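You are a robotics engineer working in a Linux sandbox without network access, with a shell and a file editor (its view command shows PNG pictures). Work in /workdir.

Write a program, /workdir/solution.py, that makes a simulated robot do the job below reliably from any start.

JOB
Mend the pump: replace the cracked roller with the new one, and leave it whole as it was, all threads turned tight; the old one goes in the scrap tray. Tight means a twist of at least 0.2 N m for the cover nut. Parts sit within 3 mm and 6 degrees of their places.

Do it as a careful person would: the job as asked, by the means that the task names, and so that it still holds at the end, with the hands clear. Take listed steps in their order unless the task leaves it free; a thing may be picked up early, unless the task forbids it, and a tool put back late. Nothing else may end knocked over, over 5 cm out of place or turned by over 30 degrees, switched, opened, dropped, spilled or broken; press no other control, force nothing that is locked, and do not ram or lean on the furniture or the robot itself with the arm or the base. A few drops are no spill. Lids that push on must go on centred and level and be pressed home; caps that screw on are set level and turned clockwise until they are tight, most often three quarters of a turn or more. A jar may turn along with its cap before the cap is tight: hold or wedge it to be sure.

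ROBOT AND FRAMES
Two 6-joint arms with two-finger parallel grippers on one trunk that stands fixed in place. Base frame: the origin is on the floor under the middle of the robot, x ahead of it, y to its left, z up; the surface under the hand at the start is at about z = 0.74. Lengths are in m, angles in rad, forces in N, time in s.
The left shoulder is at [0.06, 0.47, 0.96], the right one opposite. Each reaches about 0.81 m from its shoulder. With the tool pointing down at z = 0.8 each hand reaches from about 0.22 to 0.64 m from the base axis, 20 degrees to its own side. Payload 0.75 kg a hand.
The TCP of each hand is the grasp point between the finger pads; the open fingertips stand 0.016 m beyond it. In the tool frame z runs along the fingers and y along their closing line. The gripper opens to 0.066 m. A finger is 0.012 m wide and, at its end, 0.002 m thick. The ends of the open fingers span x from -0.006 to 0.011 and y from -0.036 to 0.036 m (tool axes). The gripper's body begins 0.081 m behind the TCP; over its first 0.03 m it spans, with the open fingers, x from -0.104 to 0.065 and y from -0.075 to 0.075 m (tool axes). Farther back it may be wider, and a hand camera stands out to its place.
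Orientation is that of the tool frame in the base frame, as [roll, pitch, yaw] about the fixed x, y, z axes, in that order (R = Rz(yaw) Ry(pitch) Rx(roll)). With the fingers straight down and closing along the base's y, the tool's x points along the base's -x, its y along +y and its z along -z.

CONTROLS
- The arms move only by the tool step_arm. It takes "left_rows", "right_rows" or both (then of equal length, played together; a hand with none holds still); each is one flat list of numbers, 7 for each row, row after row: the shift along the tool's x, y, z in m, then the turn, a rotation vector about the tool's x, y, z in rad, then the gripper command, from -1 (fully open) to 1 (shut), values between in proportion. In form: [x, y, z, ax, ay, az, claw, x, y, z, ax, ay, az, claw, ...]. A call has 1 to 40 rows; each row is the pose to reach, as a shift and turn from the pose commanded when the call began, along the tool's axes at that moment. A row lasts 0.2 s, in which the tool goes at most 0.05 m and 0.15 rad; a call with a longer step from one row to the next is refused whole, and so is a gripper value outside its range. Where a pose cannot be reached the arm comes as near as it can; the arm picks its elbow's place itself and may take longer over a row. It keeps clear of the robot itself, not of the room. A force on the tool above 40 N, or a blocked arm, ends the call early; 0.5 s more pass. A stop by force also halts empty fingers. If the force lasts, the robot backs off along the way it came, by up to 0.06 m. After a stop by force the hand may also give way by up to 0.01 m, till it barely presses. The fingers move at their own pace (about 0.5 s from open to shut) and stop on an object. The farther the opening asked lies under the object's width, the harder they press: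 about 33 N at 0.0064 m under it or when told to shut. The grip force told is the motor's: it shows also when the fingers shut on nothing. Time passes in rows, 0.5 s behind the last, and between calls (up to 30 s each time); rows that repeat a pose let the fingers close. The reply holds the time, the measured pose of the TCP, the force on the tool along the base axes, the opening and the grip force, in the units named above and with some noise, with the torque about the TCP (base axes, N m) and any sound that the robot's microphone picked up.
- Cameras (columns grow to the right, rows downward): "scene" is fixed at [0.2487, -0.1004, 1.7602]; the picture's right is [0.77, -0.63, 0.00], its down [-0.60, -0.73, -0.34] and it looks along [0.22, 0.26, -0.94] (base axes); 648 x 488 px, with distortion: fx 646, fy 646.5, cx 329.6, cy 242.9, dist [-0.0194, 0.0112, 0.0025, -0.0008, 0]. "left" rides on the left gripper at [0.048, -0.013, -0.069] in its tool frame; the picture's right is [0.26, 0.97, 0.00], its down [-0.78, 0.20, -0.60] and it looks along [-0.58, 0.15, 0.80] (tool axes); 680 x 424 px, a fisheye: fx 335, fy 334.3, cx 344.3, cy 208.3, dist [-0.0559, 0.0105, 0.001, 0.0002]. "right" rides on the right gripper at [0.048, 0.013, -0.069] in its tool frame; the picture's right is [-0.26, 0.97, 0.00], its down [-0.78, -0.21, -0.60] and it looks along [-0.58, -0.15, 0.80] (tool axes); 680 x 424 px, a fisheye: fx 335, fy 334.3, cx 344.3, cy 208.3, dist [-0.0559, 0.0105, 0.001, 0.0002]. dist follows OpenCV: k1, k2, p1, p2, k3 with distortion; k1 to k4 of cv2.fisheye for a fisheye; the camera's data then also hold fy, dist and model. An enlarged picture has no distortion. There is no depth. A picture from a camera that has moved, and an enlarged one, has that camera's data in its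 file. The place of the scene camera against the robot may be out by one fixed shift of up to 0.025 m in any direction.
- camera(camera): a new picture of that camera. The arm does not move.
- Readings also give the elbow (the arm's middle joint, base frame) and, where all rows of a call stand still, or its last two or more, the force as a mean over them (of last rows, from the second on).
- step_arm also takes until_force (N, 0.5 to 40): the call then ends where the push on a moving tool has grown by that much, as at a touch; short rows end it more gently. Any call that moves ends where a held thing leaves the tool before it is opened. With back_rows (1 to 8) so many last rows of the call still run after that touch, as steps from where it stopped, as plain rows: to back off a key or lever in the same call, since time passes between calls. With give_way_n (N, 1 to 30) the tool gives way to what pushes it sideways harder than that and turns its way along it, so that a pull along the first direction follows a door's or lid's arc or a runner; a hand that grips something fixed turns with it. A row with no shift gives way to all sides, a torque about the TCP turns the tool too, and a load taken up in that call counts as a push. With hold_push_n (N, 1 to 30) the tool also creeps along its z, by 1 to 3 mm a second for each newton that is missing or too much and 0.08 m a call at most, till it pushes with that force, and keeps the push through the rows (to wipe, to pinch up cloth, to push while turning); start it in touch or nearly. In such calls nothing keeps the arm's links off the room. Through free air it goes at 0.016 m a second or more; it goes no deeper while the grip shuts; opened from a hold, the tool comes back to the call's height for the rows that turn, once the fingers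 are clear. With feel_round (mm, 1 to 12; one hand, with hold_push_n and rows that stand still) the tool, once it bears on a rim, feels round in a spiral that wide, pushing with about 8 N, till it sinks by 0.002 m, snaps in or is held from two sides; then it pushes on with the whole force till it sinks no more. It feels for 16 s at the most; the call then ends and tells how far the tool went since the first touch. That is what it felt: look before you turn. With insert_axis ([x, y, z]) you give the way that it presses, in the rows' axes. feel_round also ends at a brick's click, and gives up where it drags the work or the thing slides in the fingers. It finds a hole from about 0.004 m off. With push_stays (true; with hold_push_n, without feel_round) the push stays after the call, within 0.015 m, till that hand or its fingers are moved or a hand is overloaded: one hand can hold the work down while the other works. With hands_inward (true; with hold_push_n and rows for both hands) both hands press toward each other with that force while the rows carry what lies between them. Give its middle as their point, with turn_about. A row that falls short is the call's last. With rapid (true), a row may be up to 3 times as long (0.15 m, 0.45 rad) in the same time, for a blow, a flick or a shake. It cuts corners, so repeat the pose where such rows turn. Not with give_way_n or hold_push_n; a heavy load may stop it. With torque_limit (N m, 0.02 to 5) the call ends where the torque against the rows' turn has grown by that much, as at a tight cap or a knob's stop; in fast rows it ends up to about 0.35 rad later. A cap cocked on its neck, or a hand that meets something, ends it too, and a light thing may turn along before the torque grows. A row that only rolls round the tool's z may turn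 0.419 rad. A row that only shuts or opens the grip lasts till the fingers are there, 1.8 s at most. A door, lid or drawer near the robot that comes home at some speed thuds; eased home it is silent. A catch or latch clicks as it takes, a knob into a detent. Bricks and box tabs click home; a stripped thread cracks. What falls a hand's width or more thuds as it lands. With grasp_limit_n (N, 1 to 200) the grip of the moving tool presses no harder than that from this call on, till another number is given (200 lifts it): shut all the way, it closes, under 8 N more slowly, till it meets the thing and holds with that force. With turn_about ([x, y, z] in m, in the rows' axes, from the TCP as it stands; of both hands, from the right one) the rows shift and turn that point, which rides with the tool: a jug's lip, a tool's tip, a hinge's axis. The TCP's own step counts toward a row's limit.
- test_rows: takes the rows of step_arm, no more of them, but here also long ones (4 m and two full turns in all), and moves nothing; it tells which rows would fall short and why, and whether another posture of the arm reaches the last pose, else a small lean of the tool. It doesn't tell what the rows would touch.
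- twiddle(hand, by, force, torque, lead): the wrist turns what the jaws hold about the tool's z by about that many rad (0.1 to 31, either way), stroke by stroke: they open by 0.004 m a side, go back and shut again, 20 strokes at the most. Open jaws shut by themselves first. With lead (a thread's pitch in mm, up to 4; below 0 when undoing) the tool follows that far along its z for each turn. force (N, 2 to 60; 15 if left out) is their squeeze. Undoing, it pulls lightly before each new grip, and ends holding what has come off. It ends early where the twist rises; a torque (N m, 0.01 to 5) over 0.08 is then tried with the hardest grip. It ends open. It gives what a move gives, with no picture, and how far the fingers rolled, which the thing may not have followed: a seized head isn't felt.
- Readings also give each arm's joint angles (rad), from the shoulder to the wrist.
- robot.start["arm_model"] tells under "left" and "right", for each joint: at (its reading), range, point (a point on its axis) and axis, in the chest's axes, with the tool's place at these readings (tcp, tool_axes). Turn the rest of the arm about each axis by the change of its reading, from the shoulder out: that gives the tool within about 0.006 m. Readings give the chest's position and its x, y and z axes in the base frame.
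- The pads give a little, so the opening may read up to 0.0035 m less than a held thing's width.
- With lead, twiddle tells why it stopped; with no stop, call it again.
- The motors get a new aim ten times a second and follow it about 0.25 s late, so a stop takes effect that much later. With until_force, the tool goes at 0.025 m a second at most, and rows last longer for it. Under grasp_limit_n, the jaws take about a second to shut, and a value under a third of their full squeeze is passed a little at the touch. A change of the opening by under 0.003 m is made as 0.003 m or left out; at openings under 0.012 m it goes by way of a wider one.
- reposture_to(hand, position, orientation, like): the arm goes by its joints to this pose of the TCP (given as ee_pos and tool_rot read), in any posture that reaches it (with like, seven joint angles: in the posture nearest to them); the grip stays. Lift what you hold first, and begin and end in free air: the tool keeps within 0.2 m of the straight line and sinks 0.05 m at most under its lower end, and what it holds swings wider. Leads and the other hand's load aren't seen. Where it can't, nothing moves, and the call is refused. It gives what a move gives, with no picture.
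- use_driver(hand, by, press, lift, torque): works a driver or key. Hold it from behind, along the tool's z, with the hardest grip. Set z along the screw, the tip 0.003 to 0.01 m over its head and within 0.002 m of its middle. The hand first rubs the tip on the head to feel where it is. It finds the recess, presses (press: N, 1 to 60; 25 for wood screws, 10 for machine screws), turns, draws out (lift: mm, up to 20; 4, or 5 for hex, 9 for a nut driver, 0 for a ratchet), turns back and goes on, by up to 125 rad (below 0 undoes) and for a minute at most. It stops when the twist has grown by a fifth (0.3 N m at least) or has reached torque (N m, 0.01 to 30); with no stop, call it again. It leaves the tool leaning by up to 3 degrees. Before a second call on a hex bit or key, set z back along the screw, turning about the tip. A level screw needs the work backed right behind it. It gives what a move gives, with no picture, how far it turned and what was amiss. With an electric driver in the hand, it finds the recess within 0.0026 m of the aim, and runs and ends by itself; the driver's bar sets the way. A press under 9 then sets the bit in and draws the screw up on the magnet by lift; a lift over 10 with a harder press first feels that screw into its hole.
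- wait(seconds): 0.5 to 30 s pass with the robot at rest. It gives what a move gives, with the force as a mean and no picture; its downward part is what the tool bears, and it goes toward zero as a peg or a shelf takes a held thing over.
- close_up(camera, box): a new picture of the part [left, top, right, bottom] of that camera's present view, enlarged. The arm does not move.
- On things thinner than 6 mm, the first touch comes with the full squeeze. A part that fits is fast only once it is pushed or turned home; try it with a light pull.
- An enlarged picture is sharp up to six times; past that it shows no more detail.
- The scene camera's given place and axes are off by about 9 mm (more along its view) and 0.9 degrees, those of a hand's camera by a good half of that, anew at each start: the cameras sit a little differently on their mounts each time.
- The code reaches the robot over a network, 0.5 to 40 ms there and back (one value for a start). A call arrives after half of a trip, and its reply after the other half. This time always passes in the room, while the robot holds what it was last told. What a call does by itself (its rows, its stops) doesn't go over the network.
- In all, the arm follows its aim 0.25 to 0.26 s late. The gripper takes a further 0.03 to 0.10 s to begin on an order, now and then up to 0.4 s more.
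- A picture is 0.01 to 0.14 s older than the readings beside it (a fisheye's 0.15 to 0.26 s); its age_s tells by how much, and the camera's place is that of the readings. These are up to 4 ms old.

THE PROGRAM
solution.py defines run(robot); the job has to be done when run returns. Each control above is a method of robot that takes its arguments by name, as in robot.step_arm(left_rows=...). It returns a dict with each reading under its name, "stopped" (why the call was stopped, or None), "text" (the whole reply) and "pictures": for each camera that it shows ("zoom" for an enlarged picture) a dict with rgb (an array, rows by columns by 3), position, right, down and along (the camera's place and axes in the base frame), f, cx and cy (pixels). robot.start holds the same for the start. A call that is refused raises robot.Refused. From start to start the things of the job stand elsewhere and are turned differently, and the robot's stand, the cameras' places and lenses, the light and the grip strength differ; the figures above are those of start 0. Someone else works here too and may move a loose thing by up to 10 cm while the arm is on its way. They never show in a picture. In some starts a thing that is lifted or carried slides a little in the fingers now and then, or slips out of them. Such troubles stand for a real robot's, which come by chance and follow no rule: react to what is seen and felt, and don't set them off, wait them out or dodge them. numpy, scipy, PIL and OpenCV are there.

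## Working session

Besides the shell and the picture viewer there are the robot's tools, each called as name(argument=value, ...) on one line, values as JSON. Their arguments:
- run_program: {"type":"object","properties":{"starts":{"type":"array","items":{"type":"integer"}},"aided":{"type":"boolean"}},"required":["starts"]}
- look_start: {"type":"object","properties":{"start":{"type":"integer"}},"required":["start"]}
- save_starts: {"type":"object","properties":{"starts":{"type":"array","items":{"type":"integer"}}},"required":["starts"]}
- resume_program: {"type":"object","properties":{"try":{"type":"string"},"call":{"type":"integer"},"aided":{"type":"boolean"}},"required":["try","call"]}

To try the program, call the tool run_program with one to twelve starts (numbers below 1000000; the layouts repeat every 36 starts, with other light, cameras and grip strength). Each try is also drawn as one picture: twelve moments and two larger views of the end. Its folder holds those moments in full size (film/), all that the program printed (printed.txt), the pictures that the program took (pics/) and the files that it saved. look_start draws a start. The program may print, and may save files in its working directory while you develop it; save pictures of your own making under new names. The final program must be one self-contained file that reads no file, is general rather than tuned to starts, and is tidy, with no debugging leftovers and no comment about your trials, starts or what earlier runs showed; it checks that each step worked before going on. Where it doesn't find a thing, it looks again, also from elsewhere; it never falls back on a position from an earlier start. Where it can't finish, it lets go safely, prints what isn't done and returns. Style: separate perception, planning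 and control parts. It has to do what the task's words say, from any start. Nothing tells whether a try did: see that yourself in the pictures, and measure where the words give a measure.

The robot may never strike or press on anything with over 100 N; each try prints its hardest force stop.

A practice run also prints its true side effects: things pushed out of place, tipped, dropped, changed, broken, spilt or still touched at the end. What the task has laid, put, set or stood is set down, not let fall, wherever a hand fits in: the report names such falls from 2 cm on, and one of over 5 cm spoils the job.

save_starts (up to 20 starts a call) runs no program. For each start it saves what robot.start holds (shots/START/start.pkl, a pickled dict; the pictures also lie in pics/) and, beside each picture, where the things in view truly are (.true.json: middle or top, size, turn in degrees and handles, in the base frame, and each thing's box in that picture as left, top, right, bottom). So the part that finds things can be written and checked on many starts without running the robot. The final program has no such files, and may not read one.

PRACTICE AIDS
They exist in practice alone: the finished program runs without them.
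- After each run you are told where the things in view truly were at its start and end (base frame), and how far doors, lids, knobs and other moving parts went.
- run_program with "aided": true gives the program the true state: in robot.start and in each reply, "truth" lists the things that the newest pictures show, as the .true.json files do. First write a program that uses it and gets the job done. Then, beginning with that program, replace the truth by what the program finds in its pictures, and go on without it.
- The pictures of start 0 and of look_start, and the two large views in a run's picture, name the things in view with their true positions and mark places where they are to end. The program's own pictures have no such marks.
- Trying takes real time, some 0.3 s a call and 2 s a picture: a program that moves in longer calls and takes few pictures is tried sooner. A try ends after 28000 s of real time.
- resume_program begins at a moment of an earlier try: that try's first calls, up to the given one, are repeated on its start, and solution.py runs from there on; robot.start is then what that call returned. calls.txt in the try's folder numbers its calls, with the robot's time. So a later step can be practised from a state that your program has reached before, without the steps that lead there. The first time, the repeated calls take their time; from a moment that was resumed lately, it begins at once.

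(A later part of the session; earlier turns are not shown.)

```bash
cd /workdir; cat src/e_scene.py src/f_plan.py | head -c 29000
```

```text
# ============================================================================ perception: what lies where

PUMP, BENCH = "pump", "bench"
LANDMARKS = (NUT, CAP)
PADS = np.array([0.0, 0.0, 9 * MM])
PLAINLY = 0.72


class Mishap(Exception):
    """A step did not go as planned."""


@dataclass(eq=False)
class Part:
    """A loose thing, with its pose in the frame of its bearer: the pump, the bench, an arm or None (unknown).

    seat is its place in the pump and entry the height at which it meets its pin or stud on the way
    there. Once it has been lost it is unsure which way up it rests, and its ground may be off the board.
    """
    name: str
    kind: Kind
    seat: Pose = None
    entry: float = 0.0
    bearer: object = None
    pose: Pose = None
    unsure: bool = False
    ground: float = 0.0

    def __post_init__(self):
        self.standing = self.kind

    @property
    def fallen(self):
        return self.kind is not self.standing

    @property
    def attitudes(self):
        return (self.standing, *self.standing.fallen)

    @property
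    def lost(self):
        return self.bearer is None and self.pose is not None

    def square_up(self):
        """The fingers centre a held thing between them, and turn one with flat sides in line with them."""
        turn = wrap(self.pose.inverse().yaw - self.kind.heading, math.pi) if self.kind.flat_sided else 0.0
        self.pose = self.pose.shifted(self.pose.p * (0, -1, 0)) @ Pose().spun(turn)

    def fitted(self):
        self.kind, self.bearer, self.pose = self.standing, PUMP, self.seat
        return self


def spot(x, y, z):
    return Pose(np.array([x, y, z]) * MM)


def rounds(doubt, view, point):
    """Search ranges for a fit, from wide enough for this doubt down to two pixels."""
    pixels = 3 * math.sqrt(np.linalg.eigvalsh(doubt[:3, :3]).max()) * view.focal[0] / norm(point - view.pose.p)
    first = float(np.clip(pixels, 8, 22))
    return (first, *np.geomspace(first, 2, 4 + int(first / 6)), 2)


class Scene:
    """What is known of the pump, its parts and the bare board. The see_ methods read the newest picture."""

    def __init__(self, robot, calibration):
        self.robot, self.calibration = robot, calibration
        self.arm = self.view = self.pump = None
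        self.pump_shift = np.zeros(3)
        self.floor = np.zeros(GRID.shape[:2], np.float32)
        self.nuts = [Part(f"{name} cover nut", NUT, spot(side * STUD_X, 0, 100), STUD_TOP * MM).fitted()
                     for name, side in (("left", -1), ("right", 1))]
        self.cover = Part("cover", COVER, spot(0, 0, 95), STUD_TOP * MM).fitted()
        self.cap = Part("shaft cap", CAP, spot(0, 0, 133), SHAFT_TOP * MM).fitted()
        self.plate = Part("roller plate", PLATE, spot(0, 0, 112), SHAFT_TOP * MM).fitted()
        self.spare = Part("new roller", ROLLER, entry=PIN_TOP * MM)
        self.cracked = Part("cracked roller", CRACKED_ROLLER, entry=PIN_TOP * MM)
        self.tray = Part("scrap tray", TRAY)
        self.parts = [*self.nuts, self.cover, self.cap, self.plate, self.spare, self.cracked, self.tray]

    @property
    def level(self):
        return self.calibration.pump().p[2]

    @property
    def pump_height(self):
        """The top of the pump, with any lost part taken to be in it."""
        return max([SHAFT_TOP * MM] + [(part.seat if part.lost else part.pose).p[2] + part.kind.height * MM
                                       for part in self.parts if part.bearer == PUMP or part.lost and part.seat])

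    def frame(self, bearer):
        return self.pump if bearer == PUMP else Pose() if bearer == BENCH else bearer.pose

    def pose_of(self, part):
        return self.frame(part.bearer) @ part.pose

    def put(self, part, bearer, pose):
        part.bearer, part.pose = bearer, self.frame(bearer).inverse() @ pose

    def held_by(self, arm):
        return next((part for part in self.parts if part.bearer is arm), None)

    def pump_solids(self, but=None):
        """The drive and what sits in it; the parts that have play only hide things."""
        return DRIVE.solids + [replace(prism.moved(*part.pose.p / MM), weight=prism.weight * (part.kind in LANDMARKS))
                               for part in self.parts for prism in part.kind.prisms
                               if part.bearer == PUMP and part is not but]

    def loose_bodies(self, bearers, but=None):
        return [Body(part.kind.solids, self.pose_of(part)) for part in self.parts
                if part.bearer in bearers and part is not but]

    def fingers(self):
        return Body(finger_hulls(self.arm.opening), self.arm.pose)

    def hiders(self, but=None):
        pump = [Body(self.pump_solids(but), self.pump)] if self.pump else []
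        return [self.fingers(), *pump, *self.loose_bodies((BENCH, self.arm), but)]

    def see_mount(self, arm, earlier):
        """Find how the camera sits on the hand; tells how well the fingertips showed.

        They show best against the lightest background of this picture and the earlier ones, which it joins.
        """
        picture = self.robot.close_up(camera=arm.side, box=[180, 40, 510, 370])["pictures"]["zoom"]
        earlier.append(picture["rgb"])
        view = View({**picture, "rgb": np.max(earlier, axis=0)}, arm.read_pose.inverse() @ camera_pose(picture))
        return fit_mount(view, arm.opening)

    def look(self, arm, aside=None):
        """Take a picture and tell whether the pump shows in it. aside is a part whose place in it is in doubt."""
        picture = self.robot.camera(camera=arm.side)["pictures"][arm.side]
        self.arm, self.view = arm, View(picture, self.calibration.camera(arm.side, arm.q))
        seen = self.see_pump(aside)
        if self.pump:
            votes = Chart(self.view, self.level, self.hiders()).layer("board", 0)
            near = np.linalg.norm(GRID - self.view.pose.p[:2], axis=2) < 1.3 * (self.view.pose.p[2] - self.level)
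            self.floor = np.where(near & (np.abs(votes) > 0.5), votes, self.floor)
        return seen

    def see_pump(self, aside):
        """Fit the pump where it stood; if it is not there, wherever its colours show."""
        calibration = self.calibration
        state, doubt = calibration.state, calibration.doubt
        for shift, turn, pose in self.pump_guesses():
            calibration.doubt_pump(shift, turn, pose)
            if self.fit_pump(aside, 200 if pose else 60):
                return True
            calibration.state, calibration.doubt = state, doubt
        return False

    def pump_guesses(self):
        if self.pump:
            yield 0.7 * MM, 0.5 * DEG, None
            yield 5 * MM, 3 * DEG, None
        yaw = self.pump.yaw if self.pump else -math.pi / 2
        chart = Chart(self.view, self.level, [self.fingers(), *self.loose_bodies((self.arm,))])
        for score, pose in chart.match(DRIVE, count=2):
            if score > 0.25:
                yield 15 * MM, 6 * DEG, Pose(pose.p, rot_z(yaw + wrap(pose.yaw - yaw, math.pi)))

    def fit_pump(self, aside, least):
        arm, view, guess = self.arm, self.view, self.calibration.pump()
        pivot = guess((0, 0, 0.1))
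        slopes, doubt = self.calibration.expectation(arm.side, arm.q, pivot)
        others = [self.fingers(), *self.loose_bodies((BENCH, arm))]
        if aside and aside.bearer == PUMP:
            others.append(Body(aside.kind.solids, guess @ aside.pose))
        fit = fit_body(Body(self.pump_solids(aside), guess), others, [view], doubt, pivot, rounds(doubt, view, pivot))
        if fit.share < 0.68 or fit.count < least or fit.surprise(doubt) > 35:
            return False
        self.calibration.learn(slopes, doubt, fit)
        seen = view.pose.inverse() @ fit.pose
        view.pose = self.calibration.camera(arm.side, arm.q)
        self.pump = view.pose @ seen
        return True

    def fit_part(self, part, guesses, doubt, pivot, least=0.6):
        """The fit of a part that shows near one of these bodies or, more plainly, somewhat farther off; else None."""
        hiders = self.hiders(part)
        for doubt, least in ((doubt, least), (9 * doubt, PLAINLY)):
            fit = max((fit_body(guess, hiders, [self.view], doubt, pivot, rounds(doubt, self.view, pivot))
                       for guess in guesses), key=lambda fit: fit.merit)
            if fit.share > least and fit.count >= 20 and fit.surprise(doubt) < 30:
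                return fit
        return None

    def fit_resting(self, part, kind, pose, least):
        top = pose((0, 0, kind.height * MM))
        slack = 1.5 * MM + 0.015 * norm(top - self.view.pose.p)
        doubt = spread(np.array([slack, slack, 1.2 * MM]), np.array([0.3, 0.3, 4]) * DEG)
        turnable = kind is PLATE or kind.flat_sided and kind is not part.standing
        turns = np.arange(0, 120 if kind is PLATE else 360, 12) * DEG if turnable else [0]
        return self.fit_part(part, [Body(kind.solids, pose.spun(turn)) for turn in turns], doubt, top, least)

    def grounds(self):
        """Where a fallen thing may come to rest: the heights of board, pump and table, with their cells of the grid."""
        board, points = self.board(), self.pump.inverse()(cell_points(self.level).reshape(-1, 3))
        return [(0.0, board), (BOX_TOP * MM, DRIVE.solids[0].distance(points / MM).reshape(board.shape) < 0),
                (-BOARD_THICKNESS * MM, ndimage.binary_dilation(board, iterations=30) & ~board)]

    def candidates(self, part, kinds):
        """The kinds and poses of a thing that the colours of the picture suggest."""
        for height, cells in self.grounds() if part.unsure else self.grounds()[:1]:
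            chart = Chart(self.view, self.level + height, self.hiders(part))
            yield from ((kind, pose) for kind in kinds for score, pose in chart.match(kind, cells - 1.0, count=5)
                        if score > (0.4 if kind is part.standing else 0.6))

    def see_on_bench(self, part):
        """Measure the place of a thing on the bench, even if it has been moved or has fallen."""
        kinds, was = part.attitudes if part.unsure else (part.kind,), part.bearer == BENCH and part.pose
        same_place = [(kind, Pose([*was.p[:2], self.level + part.ground], rot_z(was.yaw))) for kind in kinds if was]
        for guesses, least, merit in ((same_place, 0.6, 0), (self.candidates(part, kinds), PLAINLY, 50)):
            fits = [(self.fit_resting(part, kind, pose, least), kind, pose) for kind, pose in guesses]
            fits = [entry for entry in fits if entry[0] and entry[0].merit > merit]
            if fits:
                fit, part.kind, pose = max(fits, key=lambda entry: entry[0].merit)
                turn = wrap(was.yaw - fit.pose.yaw) if was and part.kind.symmetry else 0.0
                self.put(part, BENCH, fit.pose.spun(turn and turn - wrap(turn, part.kind.symmetry)))
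                part.ground = pose.p[2] - self.level
                return True
        return False

    def see_scrap(self):
        """Whether the cracked roller's brown shows in the tray."""
        brown = Chart(self.view, self.level, [self.fingers()]).layer("brown", 22) > 0.3
        inside = TRAY.solids[0].distance(self.tray.pose.inverse()(cell_points(self.level)[brown]) / MM) < 0
        if inside.sum() * CELL ** 2 > (12 * MM) ** 2:
            self.cracked.bearer = self.tray
        return self.cracked.bearer is self.tray

    def see_loose(self, part):
        return self.see_on_bench(part) or (part is self.cracked and self.see_scrap())

    def see_in_hand(self, part):
        """Measure how a thing sits in the fingers."""
        part.square_up()
        tool, twist = self.arm.pose, 0.05 if part.kind.flat_sided else 1.2
        doubt = spread(np.array([1.5, 0.5, 1.5]) * MM, np.array([0.7, 2, twist]) * DEG, tool.R)
        fit = self.fit_part(part, [Body(part.kind.solids, self.pose_of(part))], doubt, tool(PADS))
        if fit:
            self.put(part, self.arm, fit.pose)
        return bool(fit)

    def see_on_pump(self, part):
        """How far a part lies from its seat, along the pump's axes; None if it does not show there."""
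        pose = self.pose_of(part)
        doubt = spread(np.array([0.8, 0.8, 2.5]) * MM, np.array([0.7, 0.7, 2]) * DEG)
        fit = self.fit_part(part, [Body(part.kind.solids, pose)], doubt, pose((0, 0, part.kind.height * MM)))
        return fit and self.pump.inverse()(fit.pose.p) - part.seat.p

    def see_rollers(self):
        """Find how the rotor stands and which of its rollers is the worn, brown one."""
        chart = Chart(self.view, self.level, [self.fingers()])
        face = np.column_stack([circle(7.5, 12), np.full(12, 112)])

        def likeness(turn):
            return np.mean([chart.vote(tint, self.pump((face + (*pin, 0)) * MM @ rot_z(turn).T))
                            for tint, pin in zip(("brown", "light", "light"), PINS)])

        turn = max(np.arange(-180, 180, 3) * DEG, key=likeness)
        if likeness(turn) < 0.4:
            return False
        kinds = (CRACKED_ROLLER, ROLLER, ROLLER)
        rotor = [solid.moved(*pin, 82) for kind, pin in zip(kinds, PINS) for solid in kind.solids]
        fit = fit_body(Body(rotor, self.pump @ Pose().spun(turn)), [self.fingers(), Body(DRIVE.solids, self.pump)],
                       [self.view], spread(0.5 * MM, np.array([0.1, 0.1, 6]) * DEG), self.pump((0, 0, 0.112)),
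                       (12, 8, 5, 3, 2, 2))
        if fit.share < 0.6:
            return False
        rotor = Pose().spun((self.pump.inverse() @ fit.pose).yaw)
        self.cracked.seat, *sound = (rotor @ spot(*pin, 82) for pin in PINS)
        self.spare.seat = self.cracked.fitted().seat
        self.parts += [Part("roller", ROLLER, seat).fitted() for seat in sound]
        self.plate.seat = self.plate.seat.spun(wrap(rotor.yaw, PLATE.symmetry))
        return True

    def board(self):
        """The cells of the grid that lie on the board."""
        bare = ndimage.binary_opening(self.floor > 0, iterations=3)
        labels, count = ndimage.label(bare)
        sizes = ndimage.sum(bare, labels, np.arange(count + 1))
        cells = np.argwhere(sizes[labels] > 0.1 * sizes.max())[:, ::-1].astype(np.int32)
        board = np.zeros(bare.shape, np.uint8)
        if len(cells):
            cv2.fillConvexPoly(board, cv2.convexHull(cells), 1)
        return board > 0


# ============================================================================ planning

SPARE_REACH = 13 * MM
MOST_TOW, NEAR_ITS_PLACE = 75 * MM, 28 * MM
GRIPPER_BODY, TRUNK_REACH = (0, 0, -90 * MM), 0.25
LEAST_WRIST_BEND = 25 * DEG
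HOVER = 40 * MM
STROKE = 60 * DEG
STEEP = 38 * DEG
VIEWPOINTS = {
    "left": [(0.27, 0.17, 180), (0.42, 0.40, 90), (0.27, 0.02, 180), (0.27, 0.36, 180), (0.48, 0.22, 90),
             (0.42, 0.14, -90)],
    "right": [(0.27, -0.02, 180), (0.42, -0.12, -90), (0.27, -0.15, 180)],
}
REST = {"left": Pose((0.30, 0.42, 1.08), upright(math.pi)), "right": Pose((0.30, -0.35, 1.08), upright(math.pi))}
# From strict to lax: gap to the neighbours, room for the hand, distance from the shoulder, may overhang the board.
PARKING_DEMANDS = [(24 * MM, 8 * MM, 0.53, False), (16 * MM, 5 * MM, 0.56, False), (10 * MM, 3 * MM, 0.63, False),
                   (10 * MM, 3 * MM, 0.63, True), (5 * MM, 1 * MM, 0.63, True)]
ROTOR = Prism("steel", 29, 82, PIN_TOP)
CLUTTER_HEIGHT = 75 * MM


def clearance(points, bodies):
    """How far each point is from the nearest body, taking these as solid down to the board."""
    least = np.full(len(points), np.inf)
    for body in bodies:
        local = body.pose.inverse()(points) / MM
        for solid in body.solids:
            if isinstance(solid, Prism):
                aside, above = solid.distance(local), local[:, 2] - solid.top
                gap = np.where((aside > 0) & (above > 0), np.hypot(aside, above), np.maximum(aside, above))
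                least = np.minimum(least, gap * MM)
    return least


def at_cells(values, points):
    """The values of a map of the bench under these points."""
    cells = np.clip(np.round((points[:, :2] - GRID[0, 0]) / CELL).astype(int), 0, np.array(values.shape) - 1)
    return values[cells[:, 0], cells[:, 1]]


def grip_pose(part, pose, heading, lean=0.0):
    """The tool's pose for holding a part that stands at pose; the hand leans about its closing line."""
    tool = Pose(pose((0, 0, part.kind.grip_level * MM)), upright(heading))
    return tool.turned(tool.R[:, 1] * lean, tool(PADS))


def end_grip(kind, pose, heading):
    """The tool's pose, leaning steeply, for tipping a fallen thing so that its side along the heading goes down."""
    if kind.flat_sided:
        heading += wrap(pose.yaw + kind.heading - heading, math.pi)
    body = kind.prisms[0]
    pads = pose.p + rot_z(heading) @ (-max(4.5, 0.7 * body.half[1]), 0, body.middle + 3.5) * MM
    return Pose(pads, upright(heading) @ rot((0, STEEP, 0))) @ Pose(-PADS)


def wide_enough(part):
    return (part.kind.width + 12) * MM


def towed(pump, nut, shift):
    """The pump's pose after one of its nuts has been moved; its other end trails like a cart's axle."""
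    hitch = pump(nut.seat.p * (1, 1, 0))
    drawbar = 1.8 * (hitch - pump.p)
    return pump.turned(np.cross(drawbar, shift) * UP / (drawbar @ drawbar), hitch).shifted(shift)


class Planner:
    """Chooses poses and ways for one arm from what is known of the scene."""

    def __init__(self, arm, scene):
        self.arm, self.scene = arm, scene

    def viewpoints(self):
        return [self.within_reach(Pose((x, y, 1.05), upright((heading + turn) * DEG)))
                for turn in (0, -35) for x, y, heading in VIEWPOINTS[self.arm.side]]

    def overlook(self, part):
        """A viewpoint straight over a thing on the board."""
        place = part.pose.raised(self.scene.pump_height + 45 * MM).p
        return Pose(place, upright(self.inward(place)))

    def inward(self, point):
        """The heading from a point to the shoulder."""
        x, y, _ = self.arm.chain.shoulder - point
        return math.atan2(y, x)

    def leaning_out(self, pose, angle, about=(0, 0, 0)):
        return pose.turned(rot_z(self.inward(pose.p)) @ (0, angle, 0), pose(about))

    def within_reach(self, pose, about=(0, 0, 0)):
        """The same place for a point of the tool, with the hand leaning as far as it must to get there."""
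        poses = (self.leaning_out(pose, lean * DEG, about) for lean in np.arange(0, 45, 0.5))
        return next((pose for pose in poses if self.arm.chain.spare_reach(pose) > SPARE_REACH), pose)

    def reaches(self, pose, spare=SPARE_REACH):
        if self.arm.chain.spare_reach(pose) < spare:
            return False
        q = wrap(self.arm.joints_for(pose, self.arm.q + wrap(pose.yaw - self.arm.pose.yaw) * ROLL))
        low, high = self.arm.chain.range.T
        margin = np.array([0.1, 0.08, 0.1, 0.1, 0.1, 0.3])
        clear_of_trunk = self.arm.chain.forward(q)[0](GRIPPER_BODY)[0] > TRUNK_REACH
        return bool(clear_of_trunk and q[4] > LEAST_WRIST_BEND and np.all((q > low + margin) & (q < high - margin)))

    def obstacles(self, but=None):
        scene = self.scene
        return [Body([*scene.pump_solids(but), ROTOR], scene.pump), *scene.loose_bodies((BENCH,), but)]

    def hand_room(self, tool, opening, obstacles, board):
        """The least gap between the hand and the things, less what the hand may be off at that point."""
        local = hand_points(opening)
        points = tool(local)
        height = points[:, 2] - self.scene.level
        over_clutter = ~at_cells(board, points) & (local[:, 2] < -0.06)
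        gaps = np.minimum(clearance(points, obstacles), np.where(over_clutter, height - CLUTTER_HEIGHT, 10 * height))
        return float(np.min(gaps - 0.04 * np.linalg.norm(local, axis=1)))

    def route(self, target):
        """Up over everything, across and straight down."""
        start, scene = self.arm.pose, self.scene
        if norm((target.p - start.p)[:2]) < 15 * MM and norm(difference(target, start)[3:]) < 12 * DEG:
            return [target]
        held = scene.held_by(self.arm)
        hang = max(18 * MM, held.pose.p[2] + 0.1 * held.kind.radius * MM) if held else 18 * MM
        level = scene.level + scene.pump_height + 22 * MM + hang
        return [self.within_reach(pose.raised(level - pose.p[2])) for pose in (start, target)
                if pose.p[2] < level] + [target]

    def upright_grip(self, part):
        pose = self.scene.pump @ (part.pose if part.bearer == PUMP else part.seat)
        heading = pose.yaw + part.kind.heading
        return grip_pose(part, pose, heading + math.pi * (abs(wrap(heading - self.inward(pose.p))) > 125 * DEG))

    def seat_grip(self, part):
        """The tool's pose for a part in the pump."""
        return self.within_reach(self.upright_grip(part), PADS)

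    def seated(self, part):
        """The pose in which the held part is to sit in the pump, turned so that the hand has its usual heading."""
        seat = self.scene.pump @ part.seat
        turn = wrap(self.upright_grip(part).yaw - (seat @ part.pose.inverse()).yaw)
        symmetry = part.kind.symmetry
        return seat.spun(round(turn / symmetry) * symmetry if symmetry else turn)

    def grasp(self, part, pose, most_lean=24 * DEG, obstacles=None, least_room=1 * MM):
        """The best way to take a thing that stands on the board at this pose, or None."""
        obstacles, board = obstacles or self.obstacles(part), self.scene.board()
        symmetry = part.kind.symmetry
        if symmetry:
            first = pose.yaw + part.kind.heading
            skews = np.arange(-28, 29, 14) * DEG if part.fallen else [0.0]
            turns = [(wrap(turn) + skew, skew) for turn in np.arange(0, 2 * math.pi - 0.01, symmetry) for skew in skews]
        else:
            first, turns = self.inward(pose.p), [(turn * DEG, 0.0) for turn in range(-150, 151, 6)]
        leans = [lean for lean in np.arange(-24, 25, 4) * DEG if abs(lean) <= most_lean + 1e-6]
        best, least = None, np.inf
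        for cost, turn, lean in sorted((0.1 * abs(turn) + abs(skew) + 5 * abs(lean), turn, lean)
                                       for turn, skew in turns for lean in leans):
            tool = grip_pose(part, pose, first + turn, lean)
            if cost < least and self.arm.chain.spare_reach(tool) > SPARE_REACH:
                room = self.hand_room(tool, wide_enough(part), obstacles, board)
                cost += 60 * max(0.0, 8 * MM - room)
                if room > least_room and cost < least and self.reaches(tool):
                    best, least = tool, cost
        return best

    def bare_places(self, part, obstacles, gap, radius, overhang=False):
        """Poses on the bare board where a thing has this gap to its neighbours, nearest to the pump first."""
        scene = self.scene
        room = ndimage.distance_transform_edt(scene.board() & (overhang | (scene.floor > 0))) * CELL
        skin = np.vstack([prism.skin()[::4] for prism in part.kind.prisms]) * (MM, MM, 0)
        support = skin * (0.55 if overhang else 1)
        places = cell_points(scene.level)[::3, ::3].reshape(-1, 3)
        far = np.linalg.norm((places - self.arm.chain.shoulder)[:, :2], axis=1)
        places = places[(far > 0.24) & (far < radius) & (at_cells(room, places) > 20 * MM)
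                        & (clearance(places, obstacles) > gap + 10 * MM)]
        heading = part.pose.inverse().yaw if part.bearer is self.arm else part.kind.heading
        yaws = scene.pump.yaw + np.arange(16) * math.pi / 8
        for place in places[np.argsort(np.linalg.norm(places - scene.pump.p, axis=1))]:
            for yaw in sorted(yaws, key=lambda yaw: abs(wrap(yaw + heading - self.inward(place))))[:12]:
                pose = Pose(place, rot_z(yaw))
                if at_cells(room, pose(support)).min() > 7 * MM and clearance(pose(skin), obstacles).min() > gap:
                    yield pose
                elif part.kind is not COVER:
                    break

    def parking(self, part, taker=None):
        """Where to set a part down so that this arm can take it again, or the other arm's planner, the taker."""
        scene, board = self.scene, self.scene.board()
        obstacles = self.obstacles(part)
        if scene.cover.bearer == PUMP and part is not scene.cover:
            obstacles.append(Body(COVER.solids, self.parking(scene.cover)))
        grip = part.pose.inverse() if part.bearer is self.arm else grip_pose(part, Pose(), part.kind.heading)
        for gap, room, radius, overhang in PARKING_DEMANDS:
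            for pose in self.bare_places(part, obstacles, gap, radius, overhang):
                tool = self.within_reach(pose @ grip) if taker else pose @ grip
                if (self.arm.chain.spare_reach(tool) > SPARE_REACH
                        and angle_between(tool.axis, (pose @ grip).axis) < 12 * DEG
                        and (not taker or taker.arm.chain.spare_reach(taker.leaning_out(pose @ grip, 15 * DEG)) > 0)
                        and self.hand_room(tool.raised(4 * MM), wide_enough(part), obstacles, board) > room
                        and self.reaches(tool) and self.leaves_way(part, pose, gap)
                        and (taker or self).grasp(part, pose, 20 * DEG if taker else 0, obstacles, room)):
                    return tool @ grip.inverse()
        raise Mishap(f"there is no room to set down the {part.name}")

    def leaves_way(self, part, pose, gap):
        """Whether the new roller can still be taken with a part set down here."""
        spare, body = self.scene.spare, Body(part.kind.solids, pose)
        if spare.bearer != BENCH or part is spare:
            return True
        if clearance(spare.pose.p[None], [body])[0] > (35 + 0.5 * part.kind.height) * MM:
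            return True
        return gap < 12 * MM and bool(self.grasp(spare, spare.pose, 12 * DEG, [*self.obstacles(spare), body], 4 * MM))

    def turning_place(self, part):
        """The tool's pose for laying a held part where the hand can take it again leaning steeply, and that heading.

        A lying part that could also stand on its head has to go down foot first.
        """
        def fits(tool):
            return (self.arm.chain.spare_reach(tool.raised(0.18)) > SPARE_REACH
                    and self.hand_room(tool.raised(3 * MM), wide_enough(part), obstacles, board) > 3 * MM
                    and self.reaches(tool) and self.reaches(tool.raised(0.18)))

        obstacles, board = self.obstacles(part), self.scene.board()
        foot_first = part.kind.flat_sided and part.kind is not part.attitudes[-1]
        for pose in self.bare_places(part, obstacles, 16 * MM, 0.6):
            tool = pose @ part.pose.inverse()
            for heading in pose.yaw + part.kind.heading + np.array([0] if foot_first else [0, math.pi]):
                if fits(end_grip(part.kind, pose, heading)) and fits(tool):
                    return tool, heading
        raise Mishap(f"there is no room to stand up the {part.name}")

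    def scrap_pose(self, part):
        """The tool's pose that has the held thing on the tray's floor, or None if that is out of reach."""
        tray, obstacles, board = self.scene.tray.pose, self.obstacles(self.scene.tray), self.scene.board()
        grip, options = part.pose.inverse(), []
        for x, y in ((0, 0), (20, 0), (-20, 0), *mirrored((15, 10))):
            place = tray(np.array([x, y, TRAY_FLOOR]) * MM)
            for turn in np.arange(-120, 121, 30) * DEG:
                plumb = Pose(place, rot_z(self.inward(place) + turn - grip.yaw)) @ grip
                tool = self.within_reach(plumb)
                tilt = angle_between((tool @ part.pose).axis, UP)
                foot = (tool @ part.pose).p - UP * part.kind.radius * MM * math.sin(tilt)
                tool = tool.shifted((place - foot) * (0.5, 0.5, 1))
                if tilt < 32 * DEG and self.reaches(tool, SPARE_REACH / 2):
                    room = self.hand_room(tool, wide_enough(part), obstacles, board)
                    options.append((tilt + 0.05 * abs(turn) + 0.003 * math.hypot(x, y) - 40 * min(room, 8 * MM),
                                    room, tool))
        options = [option for option in options if option[1] > 1 * MM]
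        return min(options, key=lambda option: option[0])[2] if options else None

    def tow(self):
        """A nut by which to draw the pump nearer and the shift; None if the hand can stand upright on the far nut.

        The pump stays near its first place and clear of the things on the board.
        """
        scene, chain = self.scene, self.arm.chain
        (near, far), place = scene.nuts, scene.pump.p - scene.pump_shift
        if chain.spare_reach(self.upright_grip(far)) > SPARE_REACH - 7 * MM:
            return None
        room = self.hand_room(self.seat_grip(far), wide_enough(far), self.obstacles(far), scene.board())
        nut = far if room > 2 * MM else near
        way = rot_z(self.inward(scene.pose_of(nut).p)
```

```bash
cd /workdir; tail -32 src/f_plan.py; cat src/g_arm.py; cat dev/inj2.py; cat dev/wrap.py
```

```text
                    options.append((tilt + 0.05 * abs(turn) + 0.003 * math.hypot(x, y) - 40 * min(room, 8 * MM),
                                    room, tool))
        options = [option for option in options if option[1] > 1 * MM]
        return min(options, key=lambda option: option[0])[2] if options else None

    def tow(self):
        """A nut by which to draw the pump nearer and the shift; None if the hand can stand upright on the far nut.

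        The pump stays near its first place and clear of the things on the board.
        """
        scene, chain = self.scene, self.arm.chain
        (near, far), place = scene.nuts, scene.pump.p - scene.pump_shift
        if chain.spare_reach(self.upright_grip(far)) > SPARE_REACH - 7 * MM:
            return None
        room = self.hand_room(self.seat_grip(far), wide_enough(far), self.obstacles(far), scene.board())
        nut = far if room > 2 * MM else near
        way = rot_z(self.inward(scene.pose_of(nut).p))[:, 0]
        grip, rim = scene.pump.inverse() @ self.upright_grip(far), DRIVE.solids[0].skin() * (MM, MM, 0)
        things = scene.loose_bodies((BENCH,))
        gap = min(12 * MM, clearance(scene.pump(rim), things).min())
        for length in np.arange(1, MOST_TOW / MM) * MM:
            pump = towed(scene.pump, nut, length * way)
            if (chain.spare_reach(pump @ grip) > SPARE_REACH + 4 * MM or norm((pump.p - place)[:2]) > MOST_TOW
                    or clearance(pump(rim), things).min() < gap):
                break
        return (nut, length * way) if length > 5 * MM else None

    def tow_back(self):
        """The near nut and a shift of it, away from the shoulder, that undoes the towing; None if that was slight."""
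        near, shift = self.scene.nuts[0], self.scene.pump_shift
        way = rot_z(self.inward(self.scene.pose_of(near).p))[:, 0]
        return (near, -(way @ shift) * way) if way @ shift > NEAR_ITS_PLACE else None


# ============================================================================ control: one arm

FULL_OPENING = 0.066
SHUT = 0.0
SHOULDER, ROLL = np.eye(6)[[1, 5]]


class Arm:
    """Moves one hand to true poses, making up for the friction of its joints."""
    FRICTION = np.array([1.8, 12.5, 4.0, 0.8, 0.7, 1.0]) * 1e-3
    CAUTION = np.array([20.0, 20.0, 30.0, 10.0, 15.0, 40.0]) * 1e-3
    LIFT = 5.0

    def __init__(self, robot, side, calibration):
        self.robot, self.side, self.calibration = robot, side, calibration
        self.chain = calibration.chains[side]
        self.ways, self.grip = np.zeros(6), FULL_OPENING
        self.read(robot.start)
        self.aim = self.q.copy()

    def read(self, reply):
        def value(name):
            return np.array(reply[f"{self.side}_{name}"], float)

        self.reply = reply
        self.read_pose = Pose(value("ee_pos"), Rotation.from_euler("xyz", value("tool_rot")).as_matrix())
        self.q = self.chain.inverse(self.read_pose, value("joint angles")[self.chain.used])
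        self.opening, self.squeeze = float(value("gripper_width")), float(value("gripper_force"))
        self.force, self.torque = value("ft_force"), value("ft_torque")

    @property
    def pose(self):
        return self.calibration.tool(self.side, self.q)

    def joints_for(self, pose, near=None):
        """The joint readings at which the tool truly has this pose."""
        near = self.q if near is None else near
        true = self.chain.inverse(pose, near + self.calibration.joint_errors(self.side, near))
        return true - self.calibration.joint_errors(self.side, true)

    def send(self, aims, grips=None, may_stop=False, **options):
        """Play joint aims as rows and tell whether they ran to the end. After a stop the aim is where the arm rests."""
        origin = self.chain.forward(self.aim)[0].inverse()
        grips = [self.grip] * len(aims) if grips is None else grips
        rows = []
        for aim, grip in zip(aims, grips):
            step = origin @ self.chain.forward(aim)[0]
            rows += [*step.p, *rotvec(step.R), np.clip(1 - 2 * grip / FULL_OPENING, -1, 1)]
        reply = self.robot.step_arm(**{f"{self.side}_rows": [round(float(x), 6) for x in rows]}, **options)
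        self.read(reply)
        stopped = reply["stopped"] or ("out of reach" if "out of reach" in reply["text"] else None)
        self.aim, self.grip = (self.q if stopped else aims[-1]).copy(), grips[-1]
        if stopped and not may_stop:
            raise Mishap(stopped)
        return not stopped

    def line(self, target, step):
        """Joint readings along a straight line to the target, eased in and out.

        The wrist rolls the way that stays inside its range.
        """
        start, q = self.pose, self.q
        tilt = rotvec(swing(start.axis, target.axis))
        tilted = Pose(target.p, rot(tilt) @ start.R)
        roll = wrap(self.joints_for(target)[5]) - self.joints_for(tilted)[5]
        count = max(1, math.ceil(max(norm(target.p - start.p) / step, math.hypot(norm(tilt), roll) / 0.13)))
        weights = np.ones(count) if count < 3 else np.concatenate([[0.5], np.ones(count - 1), [0.5]])
        path = []
        for part in np.cumsum(weights) / weights.sum():
            q = self.joints_for(Pose(start.p + part * (target.p - start.p), rot(part * tilt) @ start.R), q)
            path.append(q + part * roll * ROLL)
        return path

    def against_friction(self, path):
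        """Aims that lead each joint by its friction the way that it has to go."""
        turning_point, aims = self.q, []
        for q in path:
            ahead = (q - turning_point) * self.ways > 0
            going = ahead | (np.abs(q - turning_point) > 0.7e-3)
            self.ways = np.where(going, np.sign(q - turning_point), self.ways)
            turning_point = np.where(going, q, turning_point)
            aims.append(q + self.ways * self.FRICTION)
        return aims

    def follow(self, path, rest=1, free=True):
        """Go along a path. In free air, further rows are reckoned from where the joints have come to rest."""
        aims = self.against_friction(path)
        aims = [*self.steps_to(aims[0])[:-1], *aims, *aims[-1:] * rest]
        for first in range(0, len(aims), 40):
            self.send(aims[first:first + 40])
        if free and rest:
            self.aim = self.q + self.ways * self.FRICTION

    def steps_to(self, aim):
        gap = difference(self.chain.forward(aim)[0], self.chain.forward(self.aim)[0])
        count = math.ceil(max(norm(gap[:3]) / 0.03, norm(gap[3:]) / 0.14, 1))
        return list(np.linspace(self.aim, aim, count + 1)[1:])

    def move(self, target, step=0.03, rest=2, free=True):
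        self.follow(self.line(target, step), rest, free)

    def settle(self, target, within=0.6 * MM, height=1.5 * MM, patience=4):
        """Go to a pose and correct till the readings agree with it; after some tries, less will do."""
        change = difference(target, self.pose)
        if norm(change[:3]) > 5 * MM or norm(change[3:]) > 2 * DEG:
            self.move(target, 0.012)
        scale = 1 / np.array([within, within, height, 0.8 * DEG, 0.8 * DEG, 0.8 * DEG])
        for allowed in (*np.ones(patience), *np.geomspace(1.2, 4.5, 8)):
            miss = difference(target, self.pose) * scale
            if max(norm(miss[:2]), abs(miss[2]), norm(miss[3:])) < allowed:
                return
            slopes = self.chain.forward(self.q)[1] * scale[:, None]
            change = np.linalg.solve(slopes.T @ slopes + np.diag(self.CAUTION ** -2), slopes.T @ miss)
            self.follow([self.q + 0.85 * change])
        raise Mishap("the hand does not get to its place")

    def swung(self, q, height):
        """These joint readings, with the hand so much higher by a turn of the shoulder alone."""
        return q + SHOULDER * height / self.chain.forward(q)[1][2, 1]

    def sink(self, depth):
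        """Lower the hand by the shoulder alone, so that its way does not depend on which joints stick."""
        rows = max(1, math.ceil(depth / (2.5 * MM)))
        self.follow(np.linspace(self.q, self.swung(self.q, -depth), rows + 1)[1:], free=False)

    def drag(self, shift):
        """Move a heavy thing sideways, lifting a little; the aim goes on ahead while the hand stays behind."""
        goal, ahead, way = self.pose.p + shift, self.pose, unit(shift)
        while (goal - self.pose.p) @ way > 1 * MM and norm(ahead.p - self.pose.p) < 45 * MM:
            lift = np.clip(0.25 * (self.force[2] + self.LIFT), -1.5, 3) * MM
            ahead = ahead.shifted(4 * MM * way + lift * UP)
            if not self.send(self.against_friction([self.joints_for(ahead)]), may_stop=True):
                return

    def slack(self):
        """The aim at which no joint pushes either way."""
        self.ways = np.zeros(6)
        return self.q

    def set_grip(self, opening, rows=1):
        self.send([self.aim] * rows, [opening] * rows)

    def let_go(self, opening):
        """Take the strain off, then open."""
        aims = self.steps_to(self.slack())
        self.send(aims + aims[-1:] * 3, [self.grip] * (len(aims) + 1) + [opening] * 2, may_stop=True)
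        if self.opening < opening - 3 * MM:
            self.set_grip(opening, 3)
# fault injection: open the fingers at a random row of the first carry of two parts
INJ=dict(plan=None,armed=None)
def _arm(name):
    f=getattr(Hand,name)
    def g(s,part,*a,**k):
        r=f(s,part,*a,**k)
        if INJ['plan'] is None:
            rng=INJ['rng']=np.random.default_rng(int(abs(DEV['robot'].start['left_ee_pos'][0]*1e4+DEV['robot'].start['right_ee_pos'][1]*1e7))+INJSEED)
            opts=[('take_from_pump',n) for n in ('right cover nut','left cover nut','shaft cap','roller plate','cracked roller')]+[('take_from_bench',n) for n in ('new roller','roller plate','shaft cap','left cover nut','right cover nut')]
            INJ['plan']=[opts[i] for i in rng.permutation(len(opts))[:2]];log('INJECT plan',INJ['plan'])
        if (name,part.name) in INJ['plan']: INJ['plan'].remove((name,part.name));INJ['armed']=[part,int(INJ['rng'].integers(2,13))]
        return r
    setattr(Hand,name,g)
_arm('take_from_pump');_arm('take_from_bench')
_snd=Arm.send
def _send2(s,aims,grips=None,*a,**k):
    A=INJ['armed']
    if A and grips is None and A[0].bearer is s:
        if len(aims)>A[1]:
            n=A[1];INJ['armed']=None;aims=list(aims[:n+3]);w=(A[0].kind.width+9)*MM
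            log('INJECT drop',A[0].name,'at',DEV['job'].scene.pump.inverse()(s.calibration.tool(s.side,aims[n]).p)*1000)
            _snd(s,aims+aims[-1:]*3,[SHUT]*n+[w]*(len(aims)+3-n),may_stop=True);raise Mishap('injected drop')
        A[1]-=len(aims)
    return _snd(s,aims,grips,*a,**k)
Arm.send=_send2
INJSEED=0
import pickle,time,traceback,io,os
np.set_printoptions(precision=1,suppress=True,linewidth=200)
LOGF=None;DEV=dict(job=None,n=0,truth=None,depth=0,sends=[])
def log(*a):
    global LOGF
    LOGF=LOGF or open('log.txt','w')
    print(' '*DEV['depth']+' '.join(map(str,a)),file=LOGF,flush=True)
KINDS={k:v for k,v in list(globals().items()) if isinstance(v,Kind)}
KINDS.update({k+n:f for k,v in KINDS.items() for n,f in zip(('.lying','.flipped'),v.fallen)})
CLASSES={k:v for k,v in list(globals().items()) if isinstance(v,type) and v.__module__==Pose.__module__}
class Pk(pickle.Pickler):
    def persistent_id(s,o):
        if o is DEV.get('robot'): return 'robot'
        if isinstance(o,View): return 'none'
        if isinstance(o,dict) and 'text' in o and 'time_s' in o: return 'reply'
        if isinstance(o,Kind): return [k for k,v in KINDS.items() if v is o][0]
        if isinstance(o,type) and CLASSES.get(o.__name__) is o: return o.__name__
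class Un(pickle.Unpickler):
    def persistent_load(s,k): return {'robot':DEV.get('robot'),'none':None,'reply':{'time_s':0}}.get(k) if k in('robot','none','reply') else KINDS.get(k) or globals()[k]
def _red(s,o):
    if CLASSES.get(type(o).__name__) is type(o) and not isinstance(o,(Kind,View)):
        import copyreg
        return copyreg._reconstructor,(type(o),object,None),o.__dict__
    return NotImplemented
Pk.reducer_override=_red
def dumps(o):
    b=io.BytesIO();Pk(b).dump(o);return b.getvalue()
def loads(b):
    o=Un(io.BytesIO(b)).load()
    for p in (o[0] if isinstance(o,tuple) else o).scene.parts: p.__dict__.setdefault('standing',p.kind)
    (o[0] if isinstance(o,tuple) else o).scene.__dict__.setdefault('pump_shift',np.zeros(3))
    return o
def nm(a):
    if isinstance(a,Part): return a.name+['','(lying)','(flipped)'][a.attitudes.index(a.kind)]+('?' if a.unsure else '')+('@%d'%round(a.ground*1000) if abs(a.ground)>.003 else '')
    if isinstance(a,tuple): return ' '.join(map(nm,a))
    if isinstance(a,Pose): return str(a.p*1000)
    if isinstance(a,np.ndarray): return str(a*1000)
    if isinstance(a,float): return '%.4f'%a
    if isinstance(a,(int,str,bool,np.bool_)) or a is None: return str(a)
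    return '.'
def now(): return max(h.arm.reply['time_s'] for h in (DEV['job'].left,DEV['job'].right))
def true_pump():
    p=[a for a in DEV['truth'] or [] if a['name']=='pump drive']
    if p: DEV['tp']=Pose(p[0]['centre'][:2]+[.75],rot_z(p[0]['yaw']*DEG))
    return DEV.get('tp')
def truth_of(part):
    sc=DEV['job'].scene
    if not DEV['truth'] or not true_pump() or part.bearer is None or not sc.pump or isinstance(part.bearer,Part): return ''
    n={'cover':'pump cover','new roller':'roller'}.get(part.name,'cover nut' if part.kind is NUT else part.name)
    c=[a for a in DEV['truth'] if a['name']==n and 'centre' in a]
    if not c: return ''
    e=sc.pump.inverse()@sc.pose_of(part);T=DEV['tp'].inverse()
    a=min(c,key=lambda a:norm(T(a['centre'])-e.p));p=T(a['centre'])-UP*a['size'][2]/2
    return 'TRUE %s y%d t%d | est %s y%d t%.1f'%((p*1000).round(0),wrap(a['yaw']*DEG-DEV['tp'].yaw)/DEG,a['tilt'],e.p*1000,e.yaw/DEG,angle_between(e.axis,UP)/DEG)
def traced(cls,names,result=False):
    for n in names.split():
        def make(f,n):
            def g(s,*a,**k):
                if not result: log('>',n,*map(nm,a),'t=%.0f'%now())
                DEV['depth']+=1;t=time.process_time()
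                try: r=f(s,*a,**k)
                finally: DEV['depth']-=1
                if result: log('=',n,*map(nm,a),'->',nm(r),*(['cpu %.1f'%(time.process_time()-t)] if time.process_time()-t>2 else []),*([truth_of(a[0])] if a and isinstance(a[0],Part) else []))
                return r
            return g
        setattr(cls,n,make(getattr(cls,n),n))
_fit=fit_body
def fit_body(body,*a,**k):
    f=_fit(body,*a,**k);DEV.setdefault('fits',[]).append(f);return f
def fitinfo(f,change=True): return '%.2f/%d m%d'%(f.share,f.count,f.merit)+(' d%s %s'%(f.change[:3]*1000,f.change[3:]/DEG) if change else '')
_fp=Scene.fit_part
def _fit_part(s,*a):
    DEV['fits']=[];r=_fp(s,*a);log('. fit',a[0].name,[k for k,v in KINDS.items() if v.solids is a[1][0].solids][0],fitinfo(max(DEV['fits'],key=lambda f:(f.count>0,f.merit))));return r
Scene.fit_part=_fit_part
_look=Scene.look
def _l(s,arm,aside=None):
    DEV['n']+=1;DEV['fits']=[];before=dumps((DEV['job'],aside,arm))
    rob=s.robot;got={}
    class Tap:
        def camera(_,camera): got.update(rob.camera(camera=camera));DEV['truth']=got.get('truth',DEV['truth']);return got
    s.robot=Tap()
    try: r=_look(s,arm,aside)
    finally: s.robot=rob
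    if DEV['n']==1: log(list(got))
    pic=dict(got['pictures'][arm.side]);pic['rgb']=cv2.imencode('.png',np.asarray(pic['rgb'],np.uint8))[1]
    if DEV.get('record',True): pickle.dump(dict(job=before,reply={**arm.reply,'truth':DEV['truth'],'pictures':{arm.side:pic}}),open('look%03d.pkl'%DEV['n'],'wb'))
    log('# look',DEV['n'],r,len(DEV['fits']),*[fitinfo(max(DEV['fits'],key=lambda f:(f.count>0,f.merit)))] if DEV['fits'] else []);return r
Scene.look=_l
_send=Arm.send
def _s(s,aims,*a,**k):
    try: return _send(s,aims,*a,**k)
    finally:
        r=s.reply;DEV['sends'].append((s.side,r['time_s'],s.aim,s.q,s.force,s.torque,0*s.ways,s.ways,s.opening));DEV['truth']=r.get('truth',DEV['truth'])
        if r['stopped'] or r.get('heard') or 'out of reach' in r['text']: log('! t=%.1f'%r['time_s'],r['stopped'],r.get('heard'),'out of reach' in r['text'],'w %.1f'%(s.opening*1000),'F',s.force)
Arm.send=_s
_settle=Arm.settle
def _st(s,T,*a,**k):
    t=s.reply['time_s']
    try: return _settle(s,T,*a,**k)
    finally:
        d=difference(s.pose,T)
        if norm(d[:2])>k.get('within',.6*MM) or DEV.get('all'): log('~ settle %.0fs'%(s.reply['time_s']-t),d[:3]*1000,d[3:]/DEG)
Arm.settle=_st
_move=Arm.move
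def _mv(s,T,step=.03,rest=2,free=True):
    _move(s,T,step,rest,free)
    if step<=.003: log('v off',(s.pose.p-T.p)*1000,'z %.1f'%((s.pose.p[2]-DEV['job'].scene.pump.p[2])*1000),'F',s.force,'w %.1f'%(s.opening*1000))
Arm.move=_mv
_sk=Arm.sink
def _sink(s,d):
    a=s.pose;_sk(s,d);log('v sink %.1f'%(d*1000),(s.pose.p-a.p)*1000,'z %.1f'%((s.pose.p[2]-DEV['job'].scene.pump.p[2])*1000),'F',s.force)
Arm.sink=_sink
_dr=Arm.drag
def _drag(s,d):
    a=s.pose;n=len(DEV['sends']);_dr(s,d);log('v drag',d*1000,(s.pose.p-a.p)*1000,'steps',len(DEV['sends'])-n,'F',[int(norm(x[4])) for x in DEV['sends'][n:]],'tilt %.1f'%(angle_between(s.pose.axis,a.axis)/DEG))
Arm.drag=_drag
_tw=Hand.twist_after
def _twist(s,t):
    r=_tw(s,t);DEV.setdefault('tw',[]).append(r);return r
Hand.twist_after=_twist
_wr=Hand.wring
def _wring(s,idle):
    DEV['tw']=[];r=_wr(s,idle);log('twists idle %.3f'%idle,' '.join('%d'%(100*(t-idle)) for t in DEV['tw']));return r
Hand.wring=_wring
traced(Hand,'search take_from_pump take_from_bench set_down park put_in_pump unscrew run_down tighten tow_pump draw_off tip_over find get_clear')
traced(Hand,'wring nut_height offset_from_seat hold lower',True)
traced(Scene,'see_on_bench see_in_hand see_rollers see_scrap',True)
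traced(Planner,'parking tow tow_back scrap_pose turning_place',True)
_sm=Scene.see_mount
def _m(s,arm,e):
    r=_sm(s,arm,e);log('mount %.2f'%r[0]);return r
Scene.see_mount=_m
_steps=Job.steps
def _stp(s):
    def mk(i,name,f):
        def g():
            open('step%02d.pkl'%i,'wb').write(dumps(s)) if not os.path.exists('step%02d.pkl'%i) else 0
            log('STEP',i,name,'t=%.1f'%now())
            try: return f()
            except Exception as e: log('MISHAP',repr(e),'t=%.0f'%now());raise
        return name,g
    return [mk(i,*x) for i,x in enumerate(_steps(s))][DEV.get('first',0):DEV.get('last',99)]
Job.steps=_stp
def run(robot):
    DEV['robot']=robot;DEV['truth']=robot.start.get('truth')
    try:
        if DEV.get('resume'):
            job=loads(open('/workdir/runs/%s/step%02d.pkl'%(DEV['resume'],DEV['first']),'rb').read())
            for h in (job.left,job.right): h.arm.read(robot.start)
        else: job=Job(robot)
        DEV['job']=job;job.run();log('END t=%.0f'%now())
    except Exception: log(traceback.format_exc());print('CRASH')
    pickle.dump(DEV['sends'],open('sends.pkl','wb'))
```

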